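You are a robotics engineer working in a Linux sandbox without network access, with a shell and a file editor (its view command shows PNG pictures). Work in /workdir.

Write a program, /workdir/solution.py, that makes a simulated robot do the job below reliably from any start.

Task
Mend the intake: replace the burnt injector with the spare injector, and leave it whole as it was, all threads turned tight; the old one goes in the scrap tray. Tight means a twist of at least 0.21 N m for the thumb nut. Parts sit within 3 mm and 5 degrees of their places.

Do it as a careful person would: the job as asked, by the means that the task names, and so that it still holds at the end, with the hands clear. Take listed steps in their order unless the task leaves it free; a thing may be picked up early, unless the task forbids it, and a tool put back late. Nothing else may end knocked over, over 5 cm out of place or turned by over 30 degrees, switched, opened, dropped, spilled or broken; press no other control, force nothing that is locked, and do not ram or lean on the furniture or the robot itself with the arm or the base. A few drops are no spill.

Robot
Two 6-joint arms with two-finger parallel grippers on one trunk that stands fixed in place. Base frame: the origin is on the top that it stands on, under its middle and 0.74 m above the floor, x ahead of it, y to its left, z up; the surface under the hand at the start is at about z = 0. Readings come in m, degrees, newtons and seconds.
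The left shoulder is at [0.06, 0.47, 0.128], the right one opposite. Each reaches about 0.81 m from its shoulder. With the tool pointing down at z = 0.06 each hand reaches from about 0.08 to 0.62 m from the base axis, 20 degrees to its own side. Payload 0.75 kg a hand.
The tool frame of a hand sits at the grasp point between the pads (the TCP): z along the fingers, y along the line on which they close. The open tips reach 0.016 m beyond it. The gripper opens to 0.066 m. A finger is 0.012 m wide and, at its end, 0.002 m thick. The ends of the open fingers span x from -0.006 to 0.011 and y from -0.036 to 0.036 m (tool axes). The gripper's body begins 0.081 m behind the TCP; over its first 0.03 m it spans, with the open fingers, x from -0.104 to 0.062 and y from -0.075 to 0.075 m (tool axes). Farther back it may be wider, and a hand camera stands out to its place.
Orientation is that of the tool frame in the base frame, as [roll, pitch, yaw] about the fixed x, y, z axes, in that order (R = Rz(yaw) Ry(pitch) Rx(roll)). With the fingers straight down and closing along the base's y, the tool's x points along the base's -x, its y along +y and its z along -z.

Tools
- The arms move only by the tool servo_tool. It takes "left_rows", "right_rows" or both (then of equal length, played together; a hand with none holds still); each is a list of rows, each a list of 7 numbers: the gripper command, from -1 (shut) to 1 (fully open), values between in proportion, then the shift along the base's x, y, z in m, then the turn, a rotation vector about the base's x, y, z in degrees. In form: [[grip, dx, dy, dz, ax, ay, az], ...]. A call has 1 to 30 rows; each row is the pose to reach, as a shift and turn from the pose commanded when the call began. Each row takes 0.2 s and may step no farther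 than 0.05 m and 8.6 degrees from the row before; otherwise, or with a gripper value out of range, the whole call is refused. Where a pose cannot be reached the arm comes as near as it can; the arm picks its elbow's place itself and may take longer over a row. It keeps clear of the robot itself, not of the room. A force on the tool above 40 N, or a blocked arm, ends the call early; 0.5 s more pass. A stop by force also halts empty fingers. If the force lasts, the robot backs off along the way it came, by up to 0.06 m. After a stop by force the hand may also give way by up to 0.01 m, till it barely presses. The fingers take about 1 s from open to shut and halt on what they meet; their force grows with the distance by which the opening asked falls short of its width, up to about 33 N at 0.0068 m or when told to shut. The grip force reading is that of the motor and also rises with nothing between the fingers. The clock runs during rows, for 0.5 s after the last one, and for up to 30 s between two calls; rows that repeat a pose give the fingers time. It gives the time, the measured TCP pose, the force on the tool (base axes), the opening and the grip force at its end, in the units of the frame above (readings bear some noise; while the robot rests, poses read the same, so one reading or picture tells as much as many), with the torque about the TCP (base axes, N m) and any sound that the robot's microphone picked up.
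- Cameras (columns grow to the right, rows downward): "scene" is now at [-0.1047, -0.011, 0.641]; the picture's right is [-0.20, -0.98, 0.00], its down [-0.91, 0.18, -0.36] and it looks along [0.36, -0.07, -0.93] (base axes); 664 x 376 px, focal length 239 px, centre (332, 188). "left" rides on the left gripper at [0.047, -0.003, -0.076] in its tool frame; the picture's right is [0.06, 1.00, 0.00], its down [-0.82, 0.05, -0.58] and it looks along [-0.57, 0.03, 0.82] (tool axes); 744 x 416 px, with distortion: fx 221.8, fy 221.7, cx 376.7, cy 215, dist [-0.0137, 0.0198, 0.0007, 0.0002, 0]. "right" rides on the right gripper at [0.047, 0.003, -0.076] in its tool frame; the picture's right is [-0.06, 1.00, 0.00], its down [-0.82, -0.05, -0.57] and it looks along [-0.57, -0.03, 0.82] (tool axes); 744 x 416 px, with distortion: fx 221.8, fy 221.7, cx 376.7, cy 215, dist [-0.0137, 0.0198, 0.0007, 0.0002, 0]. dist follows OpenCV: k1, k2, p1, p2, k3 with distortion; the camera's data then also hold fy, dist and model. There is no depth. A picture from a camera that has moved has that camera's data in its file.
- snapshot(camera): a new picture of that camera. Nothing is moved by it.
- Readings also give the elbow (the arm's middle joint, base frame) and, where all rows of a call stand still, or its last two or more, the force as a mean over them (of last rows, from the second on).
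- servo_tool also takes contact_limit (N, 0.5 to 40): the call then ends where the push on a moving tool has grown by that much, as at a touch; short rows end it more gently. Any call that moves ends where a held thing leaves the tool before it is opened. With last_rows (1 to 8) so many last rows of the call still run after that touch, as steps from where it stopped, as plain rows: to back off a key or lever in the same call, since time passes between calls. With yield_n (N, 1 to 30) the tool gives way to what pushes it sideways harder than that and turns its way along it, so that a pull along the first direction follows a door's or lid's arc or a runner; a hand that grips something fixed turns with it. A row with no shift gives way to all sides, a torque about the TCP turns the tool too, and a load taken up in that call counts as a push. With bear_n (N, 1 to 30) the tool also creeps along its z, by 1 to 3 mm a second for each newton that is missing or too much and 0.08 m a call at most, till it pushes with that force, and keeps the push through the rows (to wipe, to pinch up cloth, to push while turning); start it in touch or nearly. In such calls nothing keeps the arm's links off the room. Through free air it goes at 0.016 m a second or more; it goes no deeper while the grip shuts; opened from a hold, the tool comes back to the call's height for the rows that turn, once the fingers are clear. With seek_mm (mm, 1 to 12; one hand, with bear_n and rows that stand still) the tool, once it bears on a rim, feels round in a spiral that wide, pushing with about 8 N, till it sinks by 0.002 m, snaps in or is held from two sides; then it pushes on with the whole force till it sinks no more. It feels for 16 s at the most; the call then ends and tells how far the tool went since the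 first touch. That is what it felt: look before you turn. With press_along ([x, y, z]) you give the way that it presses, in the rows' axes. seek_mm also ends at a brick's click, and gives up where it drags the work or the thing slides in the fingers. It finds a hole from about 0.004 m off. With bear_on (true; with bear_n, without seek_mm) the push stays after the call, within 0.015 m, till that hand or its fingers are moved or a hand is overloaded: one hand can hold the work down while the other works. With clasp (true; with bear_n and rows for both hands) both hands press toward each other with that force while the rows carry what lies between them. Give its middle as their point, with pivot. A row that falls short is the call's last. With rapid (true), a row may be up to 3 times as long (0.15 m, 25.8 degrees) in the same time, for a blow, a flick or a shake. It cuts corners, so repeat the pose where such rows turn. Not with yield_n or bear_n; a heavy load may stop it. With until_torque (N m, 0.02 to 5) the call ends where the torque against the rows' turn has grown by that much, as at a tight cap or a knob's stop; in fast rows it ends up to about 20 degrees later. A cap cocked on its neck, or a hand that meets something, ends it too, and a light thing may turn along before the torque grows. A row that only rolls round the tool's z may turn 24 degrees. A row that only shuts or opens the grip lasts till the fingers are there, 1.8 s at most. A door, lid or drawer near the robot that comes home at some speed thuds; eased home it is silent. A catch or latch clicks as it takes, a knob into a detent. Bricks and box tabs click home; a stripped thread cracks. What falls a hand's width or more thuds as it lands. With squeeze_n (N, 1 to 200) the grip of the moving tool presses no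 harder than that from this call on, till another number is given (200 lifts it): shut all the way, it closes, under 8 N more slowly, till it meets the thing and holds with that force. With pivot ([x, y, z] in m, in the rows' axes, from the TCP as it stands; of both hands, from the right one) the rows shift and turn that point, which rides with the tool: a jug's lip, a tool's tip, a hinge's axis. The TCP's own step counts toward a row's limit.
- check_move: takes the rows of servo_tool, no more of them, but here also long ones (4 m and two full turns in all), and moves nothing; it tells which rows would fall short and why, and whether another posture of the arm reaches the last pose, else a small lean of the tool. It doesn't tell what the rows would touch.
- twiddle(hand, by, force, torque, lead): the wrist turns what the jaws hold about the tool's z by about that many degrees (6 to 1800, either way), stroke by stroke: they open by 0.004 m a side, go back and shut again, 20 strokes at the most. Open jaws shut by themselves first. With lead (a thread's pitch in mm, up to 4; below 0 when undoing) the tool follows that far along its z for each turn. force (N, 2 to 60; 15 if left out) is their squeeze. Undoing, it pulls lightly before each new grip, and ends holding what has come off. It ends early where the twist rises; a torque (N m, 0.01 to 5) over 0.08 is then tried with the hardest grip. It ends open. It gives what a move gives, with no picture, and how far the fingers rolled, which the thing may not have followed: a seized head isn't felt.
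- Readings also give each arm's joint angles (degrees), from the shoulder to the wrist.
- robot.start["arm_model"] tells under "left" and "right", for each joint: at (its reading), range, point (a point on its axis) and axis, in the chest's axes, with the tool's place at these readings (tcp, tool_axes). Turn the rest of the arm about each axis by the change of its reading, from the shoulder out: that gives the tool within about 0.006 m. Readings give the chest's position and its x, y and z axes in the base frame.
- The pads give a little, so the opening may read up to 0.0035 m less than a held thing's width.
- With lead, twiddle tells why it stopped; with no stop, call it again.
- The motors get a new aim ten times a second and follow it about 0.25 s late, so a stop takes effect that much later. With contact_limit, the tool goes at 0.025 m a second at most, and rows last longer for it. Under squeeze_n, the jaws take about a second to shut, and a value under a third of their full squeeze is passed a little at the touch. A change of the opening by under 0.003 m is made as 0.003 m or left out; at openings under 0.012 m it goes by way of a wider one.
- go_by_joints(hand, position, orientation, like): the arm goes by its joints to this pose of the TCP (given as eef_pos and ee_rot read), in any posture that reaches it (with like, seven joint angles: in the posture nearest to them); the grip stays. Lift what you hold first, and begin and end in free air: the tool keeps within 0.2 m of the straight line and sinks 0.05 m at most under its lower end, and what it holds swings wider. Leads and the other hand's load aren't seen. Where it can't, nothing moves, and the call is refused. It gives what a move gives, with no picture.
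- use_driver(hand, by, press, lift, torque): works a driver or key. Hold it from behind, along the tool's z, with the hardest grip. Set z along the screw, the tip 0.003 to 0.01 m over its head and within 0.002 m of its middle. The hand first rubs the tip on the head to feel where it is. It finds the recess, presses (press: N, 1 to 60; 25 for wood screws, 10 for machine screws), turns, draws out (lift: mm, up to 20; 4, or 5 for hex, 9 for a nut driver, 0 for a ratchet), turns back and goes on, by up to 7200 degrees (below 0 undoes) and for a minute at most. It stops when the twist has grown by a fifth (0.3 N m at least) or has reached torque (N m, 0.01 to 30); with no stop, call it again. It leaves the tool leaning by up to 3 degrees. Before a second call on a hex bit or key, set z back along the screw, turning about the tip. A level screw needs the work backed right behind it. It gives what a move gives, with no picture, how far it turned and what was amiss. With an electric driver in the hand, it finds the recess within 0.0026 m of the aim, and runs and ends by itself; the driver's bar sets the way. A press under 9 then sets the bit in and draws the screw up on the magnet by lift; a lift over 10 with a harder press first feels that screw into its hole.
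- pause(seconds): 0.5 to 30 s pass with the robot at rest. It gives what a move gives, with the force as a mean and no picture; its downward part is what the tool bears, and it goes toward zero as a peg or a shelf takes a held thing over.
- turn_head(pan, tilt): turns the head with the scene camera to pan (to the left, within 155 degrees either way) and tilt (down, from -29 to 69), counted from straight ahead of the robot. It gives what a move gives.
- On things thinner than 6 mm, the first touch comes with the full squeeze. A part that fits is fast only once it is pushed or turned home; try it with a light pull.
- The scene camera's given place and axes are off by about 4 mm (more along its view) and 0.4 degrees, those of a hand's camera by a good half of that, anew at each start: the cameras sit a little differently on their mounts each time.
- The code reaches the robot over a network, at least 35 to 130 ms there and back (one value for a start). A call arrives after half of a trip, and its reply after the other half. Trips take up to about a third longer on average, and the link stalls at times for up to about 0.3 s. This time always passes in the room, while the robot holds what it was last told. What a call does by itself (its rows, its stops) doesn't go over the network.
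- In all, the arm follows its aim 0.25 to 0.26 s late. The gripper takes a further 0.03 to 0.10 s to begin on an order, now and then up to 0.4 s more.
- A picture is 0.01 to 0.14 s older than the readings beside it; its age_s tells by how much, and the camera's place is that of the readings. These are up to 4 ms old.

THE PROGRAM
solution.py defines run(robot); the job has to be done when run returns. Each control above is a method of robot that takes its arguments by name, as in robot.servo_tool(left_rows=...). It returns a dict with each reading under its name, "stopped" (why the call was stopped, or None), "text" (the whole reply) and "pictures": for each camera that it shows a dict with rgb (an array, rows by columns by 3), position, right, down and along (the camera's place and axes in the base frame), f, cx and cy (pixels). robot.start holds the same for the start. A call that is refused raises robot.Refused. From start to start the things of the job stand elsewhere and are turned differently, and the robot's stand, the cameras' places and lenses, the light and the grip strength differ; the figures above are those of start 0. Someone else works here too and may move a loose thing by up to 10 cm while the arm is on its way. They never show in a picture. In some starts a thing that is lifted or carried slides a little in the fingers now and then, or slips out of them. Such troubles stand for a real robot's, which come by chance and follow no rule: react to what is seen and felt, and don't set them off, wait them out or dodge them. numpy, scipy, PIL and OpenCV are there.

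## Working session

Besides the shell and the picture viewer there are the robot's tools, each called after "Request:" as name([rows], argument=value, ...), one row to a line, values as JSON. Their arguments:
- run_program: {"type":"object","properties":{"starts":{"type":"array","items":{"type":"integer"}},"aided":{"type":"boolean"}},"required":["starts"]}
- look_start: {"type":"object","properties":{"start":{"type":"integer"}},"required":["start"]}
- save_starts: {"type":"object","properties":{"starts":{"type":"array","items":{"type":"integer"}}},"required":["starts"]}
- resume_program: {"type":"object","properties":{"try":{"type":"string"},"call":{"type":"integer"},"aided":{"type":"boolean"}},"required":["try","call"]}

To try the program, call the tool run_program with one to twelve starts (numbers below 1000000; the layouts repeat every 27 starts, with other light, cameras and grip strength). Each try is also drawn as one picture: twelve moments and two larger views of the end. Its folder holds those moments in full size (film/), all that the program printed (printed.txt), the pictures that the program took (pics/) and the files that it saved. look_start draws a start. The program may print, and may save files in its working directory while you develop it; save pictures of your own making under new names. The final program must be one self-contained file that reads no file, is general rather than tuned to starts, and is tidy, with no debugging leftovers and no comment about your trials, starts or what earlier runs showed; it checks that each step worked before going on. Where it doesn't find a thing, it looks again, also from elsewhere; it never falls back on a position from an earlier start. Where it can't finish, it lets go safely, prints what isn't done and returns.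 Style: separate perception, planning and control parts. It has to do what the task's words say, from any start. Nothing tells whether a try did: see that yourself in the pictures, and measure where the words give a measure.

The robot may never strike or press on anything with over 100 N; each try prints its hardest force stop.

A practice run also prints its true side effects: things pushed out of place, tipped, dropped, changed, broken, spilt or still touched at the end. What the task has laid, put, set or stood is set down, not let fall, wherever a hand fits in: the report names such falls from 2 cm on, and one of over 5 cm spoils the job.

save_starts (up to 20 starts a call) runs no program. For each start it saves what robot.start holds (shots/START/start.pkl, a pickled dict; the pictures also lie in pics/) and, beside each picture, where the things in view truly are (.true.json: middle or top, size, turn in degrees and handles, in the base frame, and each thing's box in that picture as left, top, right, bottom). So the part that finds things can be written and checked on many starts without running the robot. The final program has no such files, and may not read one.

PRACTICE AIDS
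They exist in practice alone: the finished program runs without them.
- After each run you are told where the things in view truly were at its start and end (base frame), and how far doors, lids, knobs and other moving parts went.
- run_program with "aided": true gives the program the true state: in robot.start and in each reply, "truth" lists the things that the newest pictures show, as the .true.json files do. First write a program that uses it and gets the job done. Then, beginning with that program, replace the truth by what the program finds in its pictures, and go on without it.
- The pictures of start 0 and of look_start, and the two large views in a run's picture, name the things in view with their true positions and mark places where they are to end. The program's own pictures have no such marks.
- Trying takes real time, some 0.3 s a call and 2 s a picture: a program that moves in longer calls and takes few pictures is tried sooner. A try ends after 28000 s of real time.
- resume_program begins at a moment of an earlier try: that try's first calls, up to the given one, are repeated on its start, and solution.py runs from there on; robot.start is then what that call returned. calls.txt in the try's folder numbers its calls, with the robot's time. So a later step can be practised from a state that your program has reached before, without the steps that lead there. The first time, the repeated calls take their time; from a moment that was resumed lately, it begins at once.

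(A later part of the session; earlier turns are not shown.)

```bash
cd /workdir/dev; wc -l src/*; cat b.sh; cat src/10_geometry.py src/20_solids.py src/25_things.py
```

```text
  111 src/10_geometry.py
  143 src/20_solids.py
  158 src/25_things.py
  218 src/30_views.py
  163 src/35_find.py
   86 src/36_hand.py
  148 src/38_scene.py
   58 src/40_arm.py
  317 src/45_plan.py
  214 src/60_control.py
  451 src/65_job.py
 2067 total
cd /workdir/dev; cat src/[1-6]*.py dbg.py $1 > ../solution.py; python3 -c "import ast;ast.parse(open('../solution.py').read())"
import itertools
from contextlib import contextmanager
from dataclasses import dataclass, field, replace

import cv2
import numpy as np
from scipy.spatial import ConvexHull
from scipy.spatial.transform import Rotation

# ======================================================================================
# Geometry: poses are 4 x 4 matrices, lengths are metres, angles are degrees
# ======================================================================================

MM = 0.001
X, Y, Z = np.eye(3)
DOWN = np.diag([-1.0, 1.0, -1.0])


def unit(vector):
    vector = np.asarray(vector, float)
    return vector / np.maximum(np.linalg.norm(vector, axis=-1, keepdims=True), 1e-12)


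def norm(vector):
    return float(np.linalg.norm(vector))


def wrap(angle):
    return (angle + 180.0) % 360.0 - 180.0


def rotation(vector):
    return Rotation.from_rotvec(np.asarray(vector, float), degrees=True).as_matrix()


def about_y(angle):
    c, s = np.cos(np.radians(angle)), np.sin(np.radians(angle))
    return np.array([[c, 0, s], [0, 1, 0], [-s, 0, c]])


def about_z(angle):
    c, s = np.cos(np.radians(angle)), np.sin(np.radians(angle))
    return np.array([[c, -s, 0], [s, c, 0], [0, 0, 1]])


def rotation_vector(matrix):
    return Rotation.from_matrix(matrix[:3, :3]).as_rotvec(degrees=True)


def pose(position=(0.0, 0.0, 0.0), axes=None):
    result = np.eye(4)
    result[:3, 3] = position
    if axes is not None:
        result[:3, :3] = axes
    return result


def upright(position, yaw=0.0):
    return pose(position, about_z(yaw))


def inverse(frame):
    return pose(-frame[:3, :3].T @ frame[:3, 3], frame[:3, :3].T)


def apply(frame, points):
    return np.asarray(points, float) @ frame[:3, :3].T + frame[:3, 3]


def shifted(frame, shift):
    return pose(frame[:3, 3] + shift, frame[:3, :3])


def backed(frame, way):
    """The pose drawn back along its own z."""
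    return shifted(frame, -way * frame[:3, 2])


def turn_about(point, vector):
    axes = rotation(vector)
    return pose(point - axes @ point, axes)


def heading(vector):
    return float(np.degrees(np.arctan2(vector[1], vector[0])))


def angle_between(first, second):
    return float(np.degrees(np.arctan2(norm(np.cross(first, second)), np.dot(first, second))))


def swing(first, second):
    """The shortest rotation vector that takes one direction to another."""
    return unit(np.cross(first, second)) * angle_between(first, second)


def axes_along(direction):
    """Some right-handed axes whose z is the given direction."""
    z = unit(direction)
    x = unit(np.cross(Y if abs(z[1]) < 0.9 else X, z))
    return np.column_stack([x, np.cross(z, x), z])


def difference(goal, now):
    """Shift and rotation vector, in the parent frame, that take one pose to another."""
    return goal[:3, 3] - now[:3, 3], rotation_vector(goal[:3, :3] @ now[:3, :3].T)


def between(first, second, share):
    shift, turn = difference(second, first)
    return pose(first[:3, 3] + share * shift, rotation(share * turn) @ first[:3, :3])


# ======================================================================================
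# Perception, part 1: the shapes of the things
# ======================================================================================

class Rod:
    """A round cylinder between two points, given in millimetres."""

    def __init__(self, start, end, radius, colour, spacing=1.6):
        start, end = np.array(start, float) * MM, np.array(end, float) * MM
        self.frame = pose(start, axes_along(end - start))
        self.inverse = inverse(self.frame)
        self.length, self.radius = norm(end - start), radius * MM
        self.middle, self.extent = (start + end) / 2, np.hypot(self.length / 2, self.radius)
        sides = np.array([-1, 1]) * self.radius
        self.corners = apply(self.frame, list(itertools.product(sides, sides, (0, self.length))))
        self.colour = np.array(colour, float)
        self.around = max(10, int(2 * np.pi * radius / spacing))
        self.along = int(self.length / MM / spacing)

    def distance(self, points):
        local = apply(self.inverse, points)
        radial = np.hypot(local[:, 0], local[:, 1]) - self.radius
        axial = np.abs(local[:, 2] - self.length / 2) - self.length / 2
        return np.where((radial > 0) & (axial > 0), np.hypot(radial, axial), np.maximum(radial, axial))

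    def hit(self, eye, rays):
        """Distance along each ray (inf for a miss) and the normal where it hits."""
        o, d = apply(self.inverse, eye), rays @ self.frame[:3, :3]
        a = np.maximum(d[:, 0] ** 2 + d[:, 1] ** 2, 1e-12)
        b = d[:, :2] @ o[:2]
        square = b * b - a * (o[:2] @ o[:2] - self.radius ** 2)
        root = np.sqrt(np.maximum(square, 0))
        dz = np.where(np.abs(d[:, 2]) < 1e-9, 1e-9, d[:, 2])
        low, high = -o[2] / dz, (self.length - o[2]) / dz
        wall, lid = (-b - root) / a, np.minimum(low, high)
        enter = np.maximum(wall, lid)
        leave = np.minimum((-b + root) / a, np.maximum(low, high))
        radial = (o + enter[:, None] * d) * [1, 1, 0] / self.radius
        normal = np.where((wall > lid)[:, None], radial, -np.sign(dz)[:, None] * Z)
        hits = (square > 0) & (enter < leave) & (enter > 0)
        return np.where(hits, enter, np.inf), normal @ self.frame[:3, :3].T

    def outline(self, eye):
        """Points on the rims and flanks as seen from the eye, and the tangents there."""
        o = apply(self.inverse, eye)
        angles = np.arange(self.around) * 2 * np.pi / self.around
        ring = np.column_stack([np.cos(angles), np.sin(angles), 0 * angles])
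        points = [self.radius * ring, self.radius * ring + self.length * Z]
        tangents = [np.cross(Z, ring)] * 2
        half = np.arccos(min(1.0, self.radius / max(norm(o[:2]), 1e-9)))
        heights = (np.arange(self.along) + 0.5)[:, None] / max(self.along, 1) * self.length
        for angle in np.arctan2(o[1], o[0]) + np.array([-half, half]):
            points.append(self.radius * np.array([np.cos(angle), np.sin(angle), 0]) + heights * Z)
            tangents.append(np.tile(Z, (self.along, 1)))
        return apply(self.frame, np.vstack(points)), np.vstack(tangents) @ self.frame[:3, :3].T


class Hull:
    """The convex hull of some corners, given in millimetres."""

    def __init__(self, corners, colour, spacing=2.5):
        self.corners = np.array(corners, float) * MM
        self.middle = self.corners.mean(0)
        self.extent = np.linalg.norm(self.corners - self.middle, axis=1).max()
        self.colour = np.array(colour, float)
        hull = ConvexHull(self.corners)
        self.planes = np.unique(np.round(hull.equations, 7), axis=0)
        edges = set()
        for face, neighbours in enumerate(hull.neighbors):
            for other in neighbours:
                if hull.equations[face, :3] @ hull.equations[other, :3] < 0.999:
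                    edges.add(tuple(sorted(set(hull.simplices[face]) & set(hull.simplices[other]))))
        marks = []
        for a, b in sorted(edges):
            count = int(norm(self.corners[b] - self.corners[a]) / MM / spacing)
            marks += [(a, b, (k + 0.5) / count) for k in range(count)]
        self.marks = np.array(marks).reshape(-1, 3)

    def distance(self, points):
        return (points @ self.planes[:, :3].T + self.planes[:, 3]).max(1)

    def hit(self, eye, rays):
        slope = rays @ self.planes[:, :3].T
        slope = np.where(np.abs(slope) < 1e-9, 1e-9, slope)
        crossing = -(self.planes[:, :3] @ eye + self.planes[:, 3]) / slope
        entries = np.where(slope < 0, crossing, -np.inf)
        enter, leave = entries.max(1), np.where(slope > 0, crossing, np.inf).min(1)
        hits = (enter < leave) & (enter > 0)
        return np.where(hits, enter, np.inf), self.planes[entries.argmax(1), :3]

    def outline(self, _eye):
        a, b = (self.corners[self.marks[:, k].astype(int)] for k in (0, 1))
        return a + self.marks[:, 2:] * (b - a), unit(b - a)


def box(xs, ys, zs, colour, spacing=2.5, frame=None):
    corners = np.array(list(itertools.product(xs, ys, zs)), float)
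    return Hull(corners if frame is None else apply(frame, corners), colour, spacing)


def peg(x, y, bottom, top, radius, colour, spacing=1.6):
    return Rod((x, y, bottom), (x, y, top), radius, colour, spacing)


@dataclass(eq=False)
class Body:
    """Shapes at a pose in the base frame."""
    shapes: list
    frame: np.ndarray

    def moved(self, motion):
        return Body(self.shapes, motion @ self.frame)

    @property
    def corners(self):
        return apply(self.frame, np.vstack([shape.corners for shape in self.shapes]))

    @property
    def middle(self):
        return apply(self.frame, self.shapes[0].middle)

    def distance(self, points):
        local = apply(inverse(self.frame), points)
        return np.min([shape.distance(local) for shape in self.shapes], axis=0)


def cast(bodies, eye, rays):
    """Distance (inf for a miss) and expected colour along rays from one point."""
    depth, colour = np.full(len(rays), np.inf), np.zeros((len(rays), 3))
    for body in bodies:
        origin, local = apply(inverse(body.frame), eye), rays @ body.frame[:3, :3]
        for shape in body.shapes:
            way = shape.middle - origin
            gap = way @ way - shape.extent ** 2
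            near = np.flatnonzero(local @ way > (np.sqrt(gap) if gap > 0 else -np.inf))
            if len(near):
                distance, normal = shape.hit(origin, local[near])
                nearer = distance < depth[near]
                light = 0.74 + 0.26 * (normal[nearer] @ body.frame[2, :3])
                depth[near[nearer]], colour[near[nearer]] = distance[nearer], light[:, None] * shape.colour
    return depth, colour


BENCH_BLUE, PLATE_GREY, ALLOY, CAP_GREY = (58, 98, 138), (74, 78, 90), (165, 168, 176), (138, 147, 166)
BRASS, BROWN, YELLOW, STEEL = (150, 114, 25), (78, 46, 22), (220, 184, 35), (160, 164, 172)
BLACK, RED, BLUE, SHADE = (16, 16, 19), (190, 24, 28), (40, 88, 128), (25, 28, 33)
ROBOT_GREY, MAST_BLUE, PAPER = (27, 29, 34), (50, 55, 80), (205, 203, 198)

# The intake's frame stands on the bench under the injector, x toward the flange, y toward the rest.
INTAKE = [
    box((-60, 65), (-85, 75), (0, 12), PLATE_GREY, 4),
    box((-45.2, -19), (26, 66.2), (12, 12.3), RED),
    Rod((-28, 0, 42), (28.3, 0, 42), 22, ALLOY, 2.5),
    box((28.3, 33.4), (-29.3, 29.3), (16.4, 67.3), ALLOY),
    box((35.7, 48.2), (-33.2, 33.2), (12, 72), BLUE),
    Rod((-50, 0, 42), (-28, 0, 42), 25.3, BLACK, 2.5),
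    Rod((-43.4, 0, 42), (-34, 0, 42), 26, STEEL, 2.5),
    peg(0, 0, 42, 88, 14.6, ALLOY),
    peg(0, 0, 88, 88.1, 8.2, SHADE),
    peg(0, -36, 12, 122, 8.1, ALLOY),
    peg(0, -36, 122, 140, 2.7, STEEL, 1.0),
    box((-20, 20), (169.6, 270.5), (0, 19.8), CAP_GREY),
    box((-20, 20), (154.2, 285.8), (0, 3), STEEL),
    peg(0, 190, 19.8, 19.9, 8.4, SHADE),
    peg(0, 250, 19.8, 19.9, 8.4, SHADE),
]
REST_HOLES = [pose((0, 0.19, 0.004)), pose((0, 0.25, 0.004))]
THREAD_PITCH, THREAD_LENGTH = 1 * MM, 6.5 * MM
NUT = [peg(0, 0, 20.9, 30.8, 14, BRASS), peg(0, 0, 0, 20.9, 7.5, BRASS)]
CAP = [peg(0, 0, 0, 22.7, 11, CAP_GREY), Rod((0, 0, 17.4), (0, 35.8, 17.4), 4.1, CAP_GREY),
       Hull([(s * x, y, z) for s in (-1, 1) for x, y in ((6.6, 0), (9.8, -36)) for z in (1, 7.3)], CAP_GREY, 1.6),
       peg(0, -36, 1, 7.3, 9.8, CAP_GREY), peg(0, -36, 7.3, 7.4, 3.3, SHADE, 1.0)]
TRAY = [box((-68, 68), (-52, 52), (0, 38), RED, 3), box((-75, 75), (-60, 60), (38, 45), RED, 3)]
TRAY_FLOOR = 0.004
TRAY_WALLS = [box((-68, 68), (-52, 52), (0, 4), RED, 99),
              *(box((63 * s, 75 * s), (-60, 60), (0, 45), RED, 99) for s in (-1, 1)),
              *(box((-75, 75), (48 * s, 60 * s), (0, 45), RED, 99) for s in (-1, 1))]
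LEAFLET = [Hull([(x, y, z) for x in (-211, 211) for y, z in ((-94, 0), (-92, 0), (55, 264), (57, 264))], PAPER, 6),
           box((-211, 211), (-92, 97), (0, 2), PAPER, 6)]
LEAFLET_SPACE = [Hull([(x, y, z) for x in (-212, 212) for y, z in ((-97, 0), (98, 0), (50, 266), (60, 266))],
                      PAPER, 999)]
MAST = [peg(0, 0, 0, 50, 52, ALLOY, 99), Rod((0, 0, 50), (-140, 0, 455), 32, MAST_BLUE, 99)]
ARM_FOOT = [peg(0, 0, 0, 25, 105, ROBOT_GREY, 99), peg(0, 0, 0, 110, 62, ROBOT_GREY, 99),
            box((-200, -50), (-55, 55), (0, 80), ROBOT_GREY, 99)]


def injector(plastic, metal):
    """An injector on its nozzle, its plug toward -x."""
    plug = pose((0, 0, 35.5), rotation(21 * Y))
    return [peg(0, 0, 22.5, 51.4, 9.8, plastic), peg(0, 0, 1, 22.5, 6.6, 0.6 * np.array(metal)),
            peg(0, 0, 51.4, 67, 5.8, metal), box((-23.5, 0), (-6.4, 6.4), (-4, 3.5), plastic, 1.2, plug),
            box((-24, -23.5), (-4.4, 4.4), (-3.2, 3.2), BLACK, 1.2, plug)]


def finger(side):
    tip = [(x, side * y, 15.5) for x in (-2.2, 7.7) for y in (-0.1, 1.7)]
    root = [(x, side * y, -57) for x in (-26.3, 24.3) for y in (6.4, 27.9)]
    return [Hull(tip + root, ROBOT_GREY, 1.2),
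            Rod((18.8, side * 6.2, -51.1), (18.8, side * 23.7, -51.1), 9, ROBOT_GREY, 0.9),
            box((-26, 20), (side * 6.5, side * 23), (-85, -57), ROBOT_GREY, 99)]


FINGERS = {side: finger(side) for side in (-1, 1)}
PAD = np.array([2.7, 0, 11]) * MM
FULL_OPENING = 0.066


def finger_bodies(tool, opening):
    return [Body(shapes, tool @ pose(side * opening / 2 * Y)) for side, shapes in FINGERS.items()]


def tipped(shapes, turn):
    """The pose in which some shapes, turned from upright, just touch a level surface."""
    axes = rotation(turn)
    lowest = min((shape.outline(Z)[0] @ axes[2]).min() for shape in shapes)
    return pose(-lowest * Z, axes)


@dataclass(eq=False)
class Thing:
    """Something to be found: how it looks and rests, the room it takes, and where it is."""
    name: str
    shapes: list
    telltales: list
    rests: list = field(default_factory=lambda: [np.eye(4)])
    solids: list = None
    frame: np.ndarray = None
    last_place: np.ndarray = field(default_factory=lambda: 0.2 * X)

    @property
    def body(self):
        return Body(self.shapes, self.frame)

    @property
    def solid(self):
        return Body(self.solids or self.shapes, self.frame)

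    def level(self):
        """Take a slight lean out of the pose: it shows poorly, and a thing at rest has one of a few leans."""
        axis = self.frame[:3, 2]
        error = min((angle_between(axis, Z) - angle_between(rest[:3, 2], Z) for rest in self.rests), key=abs)
        if abs(error) < 5:
            self.frame = turn_about(self.body.middle, error * unit(np.cross(axis, Z))) @ self.frame


@dataclass
class Grip:
    """A round section for the pads, its axis along z; spins maps the ways round it to their costs."""
    frame: np.ndarray
    width: float
    tilts: tuple
    spins: dict = None
    cost: float = 0.0


@dataclass(eq=False)
class Part(Thing):
    """A piece of the intake. It comes clear of its seat when lifted by its entry.

    Its tumbles are pairs of poses: let go in the first, it tips over into the second.
    """
    grips: list = None
    tumbles: list = field(default_factory=list)
    seat: np.ndarray = None
    entry: float = 0.0
    round: bool = False
    stemmed: bool = False
    seated: bool = False
    inspected: bool = False


def an_injector(name, plastic, metal):
    shapes = injector(plastic, metal)
    return Part(name, shapes, [((-0.002, 0, 0.039), plastic)],
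                rests=[np.eye(4), tipped(shapes, 90 * X), tipped(shapes, -90 * X)],
                grips=[Grip(pose(46 * MM * Z), 19.6 * MM, (0, 15, 30, 45, 60), {0: 0.0, 180: 1.0}),
                       Grip(pose(61 * MM * Z), 11.6 * MM, (0, 30, 45, 60, 90), cost=3.0),
                       Grip(pose(15 * MM * Z), 14.5 * MM, (90, 110), cost=3.0)],
                seat=pose(66 * MM * Z), entry=22 * MM, stemmed=True)


def a_cap():
    tumbles = [(tipped(CAP, tilt * side * Y), tipped(CAP, outcome * side * Y))
               for side in (-1, 1) for tilt, outcome in ((15, 0), (30, 0), (110, 90))]
    return Part("fuel cap", CAP, [((0, -0.003, 0.012), CAP_GREY)],
                rests=[np.eye(4), *(tipped(CAP, turn) for turn in (90 * Y, -90 * Y, 155 * X, 180 * X))],
                grips=[Grip(pose(11 * MM * Z), 22 * MM, (0, 15, 30, 45), {90: 0.0, -90: 0.0}),
                       Grip(pose(13 * MM * Z), 22 * MM, (75, 90, 105, 120, 135, 150, 180), {90: 2.0, -90: 2.0}),
                       Grip(pose(np.array([0, 23, 17.4]) * MM, axes_along(Y)), 9 * MM, (65, 90, 115), cost=4.0)],
                tumbles=tumbles + [(tipped(CAP, tilt * X), np.eye(4)) for tilt in (35, 50)],
                seat=pose(121 * MM * Z), entry=18 * MM)


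def a_nut():
    return Part("thumb nut", NUT, [((0, 0, 0.022), BRASS)],
                rests=[np.eye(4), tipped(NUT, 73 * X), tipped(NUT, 90 * X), tipped(NUT, 180 * X)],
                grips=[Grip(pose(24 * MM * Z), 28 * MM, (0, 15, 30, 45, 60, 90)),
                       Grip(pose(9 * MM * Z), 15 * MM, (90, 120, 135, 150, 180), cost=3.0)],
                seat=pose(np.array([0, -36, 128]) * MM), entry=12 * MM, round=True, stemmed=True)
```

```bash
cd /workdir/dev; cat src/45_plan.py
```

```text
# ======================================================================================
# Planning, part 2: room to move
# ======================================================================================

AMPLE = 0.03
TRAVEL_MARGIN = 0.012


def skin(shapes, spacing):
    """Points spread over the surfaces of some shapes."""
    found = []
    for shape in shapes:
        steps = [np.linspace(low, high, 2 + int((high - low) / spacing))
                 for low, high in zip(shape.corners.min(0), shape.corners.max(0))]
        grid = np.stack(np.meshgrid(*steps), -1).reshape(-1, 3)
        points = np.vstack([grid[np.abs(shape.distance(grid)) < 0.6 * spacing], shape.corners])
        for _ in range(4):
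            gap = shape.distance(points)
            slope = np.column_stack([shape.distance(points + 1e-6 * axis) - gap for axis in np.eye(3)])
            points = points - gap[:, None] * unit(slope)
        found.append(points)
    return np.vstack(found)


FINGER_SKIN = skin(FINGERS[1], 6 * MM)
FINGER_MARGINS = np.interp(FINGER_SKIN[:, 2], (-0.06, 0.01), (4 * MM, 1 * MM))
PALM_SKIN = skin([box((-104, 62), (-75, 75), (-135, -81), ROBOT_GREY, 999),
                  box((32, 66), (-22, 22), (-90, -68), ROBOT_GREY, 999)], 12 * MM)
PALM_MARGIN = 7 * MM


def clearance(hand, joints, opening, solids, load=None):
    """The least room, beyond their margins, that an arm, its hand and its load have; AMPLE at most."""
    tool, (links, radii) = hand.tool(joints), hand.linkage.spheres(joints)
    fingers = [(FINGER_SKIN + opening / 2 * Y) * [1, side, 1] for side in (-1, 1)]
    carried = load.corners if load else np.zeros((0, 3))
    points = np.vstack([apply(tool, np.vstack([*fingers, PALM_SKIN, carried])), links])
    margins = np.r_[FINGER_MARGINS, FINGER_MARGINS, np.full(len(PALM_SKIN), PALM_MARGIN), np.zeros(len(carried)), radii]
    least = min(AMPLE, (points[:, 2] - margins).min())
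    for body in solids:
        local, corners = apply(inverse(body.frame), points), np.vstack([shape.corners for shape in body.shapes])
        near = np.maximum(corners.min(0) - local, local - corners.max(0)).max(1) < margins + max(least, 0)
        if near.any():
            least = min(least, *((shape.distance(local[near]) - margins[near]).min() for shape in body.shapes))
    return least


def reach(hand, tool):
    """The joints for a pose if they are well within the arm's limits, else None."""
    joints = hand.joints_for(tool)
    if joints is None:
        return None
    low = np.maximum(hand.linkage.limits[:, 0] + 6, [-135, -99, hand.linkage.crook + 20, -130, 18, -180])
    high = np.minimum(hand.linkage.limits[:, 1] - 6, [135, 99, 180, 130, 180, 180])
    return joints if np.all((low < joints) & (joints < high)) else None


def home(waist=0.0):
    """The joints with the hand drawn in and held high."""
    return np.array([waist, -17.0, 80.0, 0.0, 117.0, 0.0])


def raised(hand, joints, height):
    """The joints with the tool lifted to a height, and drawn in as far as that needs; None if none do."""
    tool = hand.tool(joints)
    if tool[2, 3] >= height:
        return joints
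    inward = unit((hand.linkage.shoulder - tool[:3, 3]) * [1, 1, 0])
    for way in np.arange(0, 0.2, 0.02):
        found = reach(hand, shifted(tool, (height - tool[2, 3]) * Z + way * inward))
        if found is not None and np.abs(found - joints)[[3, 5]].max() < 90:
            return found
    return None


def route(hand, start, goal, opening, solids, load):
    """The lowest way through joint space that keeps its distance, as a list of joints; None if all touch."""
    def room(joints):
        return clearance(hand, joints, opening, solids, load)

    def ways():
        lowest = min(hand.tool(start)[2, 3], hand.tool(goal)[2, 3])
        for tucked, height in itertools.product((False, True), np.arange(min(lowest, 0.38), 0.40, 0.025)):
            first, last = raised(hand, start, height), raised(hand, goal, height)
            if first is not None and last is not None:
                yield [start, first, *([home(first[0]), home(last[0])] if tucked else []), last, goal]

    def steps(way):
        for a, b in zip(way, way[1:]):
            yield from np.linspace(a, b, 1 + int(np.ceil(norm((b - a) * [1, 1, 1, 0.5, 0.5, 0.25]) / 2.0)))[1:]

    best, most = None, min(0.0, room(start), room(goal)) - 1 * MM
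    enough = min(TRAVEL_MARGIN, room(start), room(goal)) - 1 * MM
    for way in ways():
        least = AMPLE
        for joints in steps(way):
            least = min(least, room(joints))
            if least < min(enough, most):
                break
        if least >= enough:
            return way[1:]
        if least > most:
            best, most = way[1:], least
    return best


# ======================================================================================
# Planning, part 3: which hand takes a part how, and where it goes
# ======================================================================================

HOVER = 0.055
LIFT = 0.02
FINGER_ROOM, LEAST_FINGER_ROOM = 0.013, 0.007
NUT_HOLD = 0.034


@dataclass(eq=False)
class Grasp:
    """A hand's tool pose in the frame of a part, and how much wider than the part its fingers open."""
    hand: str
    frame: np.ndarray
    width: float
    cost: float = 0.0
    room: float = FINGER_ROOM

    @property
    def narrowed(self):
        return replace(self, room=LEAST_FINGER_ROOM, cost=self.cost + 1.5)


@dataclass(eq=False)
class Spot:
    """A pose to put a part in, on a thing or on the bench; it goes in from so far above."""
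    local: np.ndarray
    on: Thing = None
    entry: float = 0.0
    cost: float = 0.0
    is_seat: bool = False

    @property
    def frame(self):
        return self.local if self.on is None else self.on.frame @ self.local


@dataclass
class Strokes:
    """The hand that turns the nut, and how far its last joint is free to turn either way."""
    hand: str
    tight_end: float
    loose_end: float


def lean(tool):
    return float(np.degrees(np.arccos(np.clip(-tool[2, 2], -1, 1))))


def yaws(step):
    return [upright((0, 0, 0), yaw) for yaw in range(0, 360, step)]


class Planner:
    """Chooses hands, grasps, spots and viewpoints for the scene as it is believed to be."""

    MOST_LEAN = 65.0
    LEAN_COST = 1 / 12
    AWKWARD = 6.0

    def __init__(self, scene, hands):
        self.scene, self.hands = scene, hands

    def seat_spots(self, part):
        rise = THREAD_LENGTH if part is self.scene.nut else 0.0
        return [Spot(shifted(part.seat, rise * Z) @ yaw, self.scene.intake, part.entry - rise, is_seat=True)
                for yaw in yaws(30 if part.round else 360)]

    def tray_spots(self):
        return [Spot(pose((x, 0, TRAY_FLOOR)) @ yaw, self.scene.tray, cost=20 * abs(x))
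                for x in (0, -0.025, 0.025) for yaw in yaws(30)]

    def parking_spots(self, part, rests=(np.eye(4),)):
        """Free holes of the rest, and places on the bench that are near the intake and in the open."""
        scene, spots = self.scene, []
        others = [other.solid for other in scene.parts if other is not part and other.frame is not None]
        for hole in REST_HOLES if part.stemmed else ():
            mouth = apply(scene.intake.frame @ hole, 0.025 * Z)
            if all(other.distance(mouth[None])[0] > 0.02 for other in others):
                spots += [Spot(hole @ yaw, scene.intake, 0.016, 4 * hole[1, 3]) for yaw in yaws(45)]
        places = np.reshape(scene.free_places, (-1, 3))
        room = np.min([body.distance(places + 0.01 * Z) for body in scene.solids(part)], axis=0)
        costs = 1.5 + 4 * np.linalg.norm(places - scene.intake.frame[:3, 3], axis=1)
        costs += 20 * np.maximum(0.09 - room, 0) + 20 * np.maximum(0.14 - scene.bench.depth(places), 0)
        if scene.leaflet.frame is not None:
            ways = np.linspace(scene.intake.frame[:3, 3], places, 12) + 0.1 * Z
            costs += 40 * np.maximum(0.08 - scene.leaflet.solid.distance(ways.reshape(-1, 3)), 0).reshape(12, -1).mean(0)
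        for k in [k for k in np.argsort(costs) if room[k] > 0.055][:60]:
            spots += [Spot(pose(places[k]) @ yaw @ rest, cost=costs[k] + (rest[2, 2] < 0.9))
                      for rest in rests for yaw in yaws(45)]
        return spots

    def grasps(self, part, frame):
        """The ways of both hands to pinch a part, some with their line of closing level in that pose."""
        for grip in part.grips:
            up = (frame @ grip.frame)[2, :3]
            spins = grip.spins or dict.fromkeys(heading(up) * (abs(up[2]) < 0.99) + np.arange(0, 360, 30), 0.0)
            tilts = {sign * tilt for tilt in grip.tilts for sign in (-1, 1)}
            for hand, spin, tilt in itertools.product(self.hands, spins, tilts):
                axes = about_z(spin) @ about_y(tilt) @ DOWN
                yield Grasp(hand, grip.frame @ pose(axes=axes) @ pose(-PAD), grip.width, grip.cost + spins[spin])

    def effort(self, grasp, spot, solids):
        """The cost of taking or leaving a part at a spot with a grasp; infinite where it can't be done."""
        hand, tool = self.hands[grasp.hand], spot.frame @ grasp.frame
        if lean(tool) > self.MOST_LEAN:
            return np.inf
        postures = []
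        for place in (tool, backed(tool, HOVER / 2), backed(tool, HOVER), shifted(tool, (spot.entry + LIFT) * Z)):
            postures.append(reach(hand, place))
            if postures[-1] is None or np.abs(postures[-1] - postures[0]).max() > 45:
                return np.inf
        room = AMPLE
        for joints in postures:
            room = min(room, clearance(hand, joints, grasp.width + grasp.room, solids))
            if room < 0:
                return np.inf
        _, _, elbow, roll, _, spin = postures[0]
        return (self.LEAN_COST * lean(tool) + max(0, 80 - elbow) / 25 + abs(roll) / 60
                + max(0, abs(spin) - 130) / 25 + max(0, 1 - room / (4 * MM)))

    def cheapest(self, grasps, spots, solids, patience=2500):
        """The cost, grasp and spot of the best pair; an infinite cost if no pair will do."""
        best = np.inf, None, None
        if not grasps or not spots:
            return best
        frames = np.array([spot.frame for spot in spots])
        tools = np.einsum("sij,gjk->gsik", frames, np.array([grasp.frame for grasp in grasps]))
        leans = np.degrees(np.arccos(np.clip(-tools[..., 2, 2], -1, 1)))
        links = [self.hands[grasp.hand].linkage for grasp in grasps]
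        wrists = tools[..., :3, 3] - links[0].hand * tools[..., :3, 2]
        spans = np.linalg.norm(wrists - np.array([link.shoulder for link in links])[:, None], axis=-1)
        given = np.add.outer([grasp.cost for grasp in grasps], [spot.cost for spot in spots])
        possible = (leans < self.MOST_LEAN) & (spans < links[0].upper + links[0].fore)
        bounds = np.where(possible, given + self.LEAN_COST * leans, np.inf)
        for g, s in zip(*np.unravel_index(np.argsort(bounds, axis=None)[:patience], bounds.shape)):
            if bounds[g, s] >= best[0] - 0.2:
                break
            cost = given[g, s] + self.effort(grasps[g], spots[s], solids)
            if cost < best[0]:
                best = cost, grasps[g], spots[s]
        return best

    def usable(self, part, spots, solids):
        """The grasps that work at one of some spots, with that effort added to their costs."""
        priced = (self.cheapest([grasp, grasp.narrowed], spots, solids, 16) for grasp in self.grasps(part, spots[0].frame))
        return [replace(grasp, cost=cost) for cost, grasp, _ in priced if grasp]

    def transfer(self, part, spots, at_work):
        """The grasp for a part's next move, and a spot to stop at if it can't go straight to its goal."""
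        solids = self.scene.solids(part)
        takes = self.usable(part, [Spot(part.frame, entry=part.entry)], solids)
        takes = [replace(grasp, cost=grasp.cost + 0.5 * (grasp.hand != at_work)) for grasp in takes]
        cost, grasp, _ = self.cheapest(takes, spots, solids)
        options = [(cost, grasp, None)]
        if takes and cost > self.AWKWARD + min(spot.cost for spot in spots):
            leaves = self.usable(part, spots, solids)
            for stop in sorted(self.parking_spots(part, part.rests), key=lambda spot: spot.cost):
                cost, grasp, _ = self.cheapest(takes, [stop], solids, 6)
                if grasp:
                    onward = self.cheapest(leaves, [stop], solids, 6)[0]
                    options.append((cost + min(onward, 99 - 9 * stop.frame[2, 2]) - 1.5 * stop.cost, grasp, stop))
                    if sum(option[0] < 80 for option in options) > 40:
                        break
        return min(options, key=lambda option: option[0])[1:]

    def spot_for(self, hand, load, width, spots):
        """The grasp that a part now sits in, and the best of some spots for it; None if none will do."""
        grasp = Grasp(hand, inverse(load.frame), width)
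        cost, grasp, spot = self.cheapest([grasp, grasp.narrowed], spots, self.scene.solids())
        return (grasp, spot) if cost < np.inf else None

    def nut_tool(self, hand, spin):
        """The tool's pose round the nut on its stud, with the last joint at that angle."""
        place = np.r_[self.scene.seat_of(self.scene.nut)[:2, 3], self.scene.nut.frame[2, 3] + NUT_HOLD]
        joints = self.hands[hand].joints_for(pose(place, DOWN))
        return None if joints is None else self.hands[hand].tool(np.r_[joints[:5], spin])

    def strokes(self):
        """The best hand and range to turn the nut with, or None."""
        nut, options = self.scene.nut, []
        solids, spins = self.scene.solids(nut), np.arange(-160, 161, 16)
        for hand in self.hands:
            if self.nut_tool(hand, 0) is not None:
                grasps = [Grasp(hand, self.nut_tool(hand, spin), nut.grips[0].width) for spin in spins]
                efforts = [self.effort(grasp, Spot(np.eye(4)), solids) for grasp in grasps]
                for free, run in itertools.groupby(range(len(spins)), key=lambda k: efforts[k] < np.inf):
                    run = list(run)
                    if free and len(run) > 4:
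                        cost = min(efforts[k] for k in run) - 0.15 * len(run)
                        ends = sorted(spins[[run[0], run[-1]]], key=lambda spin: -self.hands[hand].linkage.side * spin)
                        options.append((cost, Strokes(hand, *ends)))
        return min(options, key=lambda option: option[0], default=(0, None))[1]

    def lookouts(self, place, distance, postures, load=None):
        """Hands and joints that point the fingers at a place from free air, the easiest first."""
        options, solids = [], self.scene.solids()
        for (name, now), yaw, slant, extra in itertools.product(postures.items(), range(0, 360, 45), (0, 20, 40),
                                                                (0, 0.04, 0.1)):
            hand = self.hands[name]
            outward = unit((place - hand.linkage.shoulder) * [1, 1, 0])
            tool = backed(pose(place, rotation(slant * np.cross(outward, Z)) @ about_z(yaw) @ DOWN), distance + extra)
            joints = reach(hand, tool)
            if joints is not None:
                options.append((slant / 15 + 50 * extra + np.abs(joints - now).sum() / 150, name, joints))
        for _, name, joints in sorted(options, key=lambda option: option[0]):
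            if clearance(self.hands[name], joints, FULL_OPENING, solids, load) > 0.018:
                yield name, joints
```

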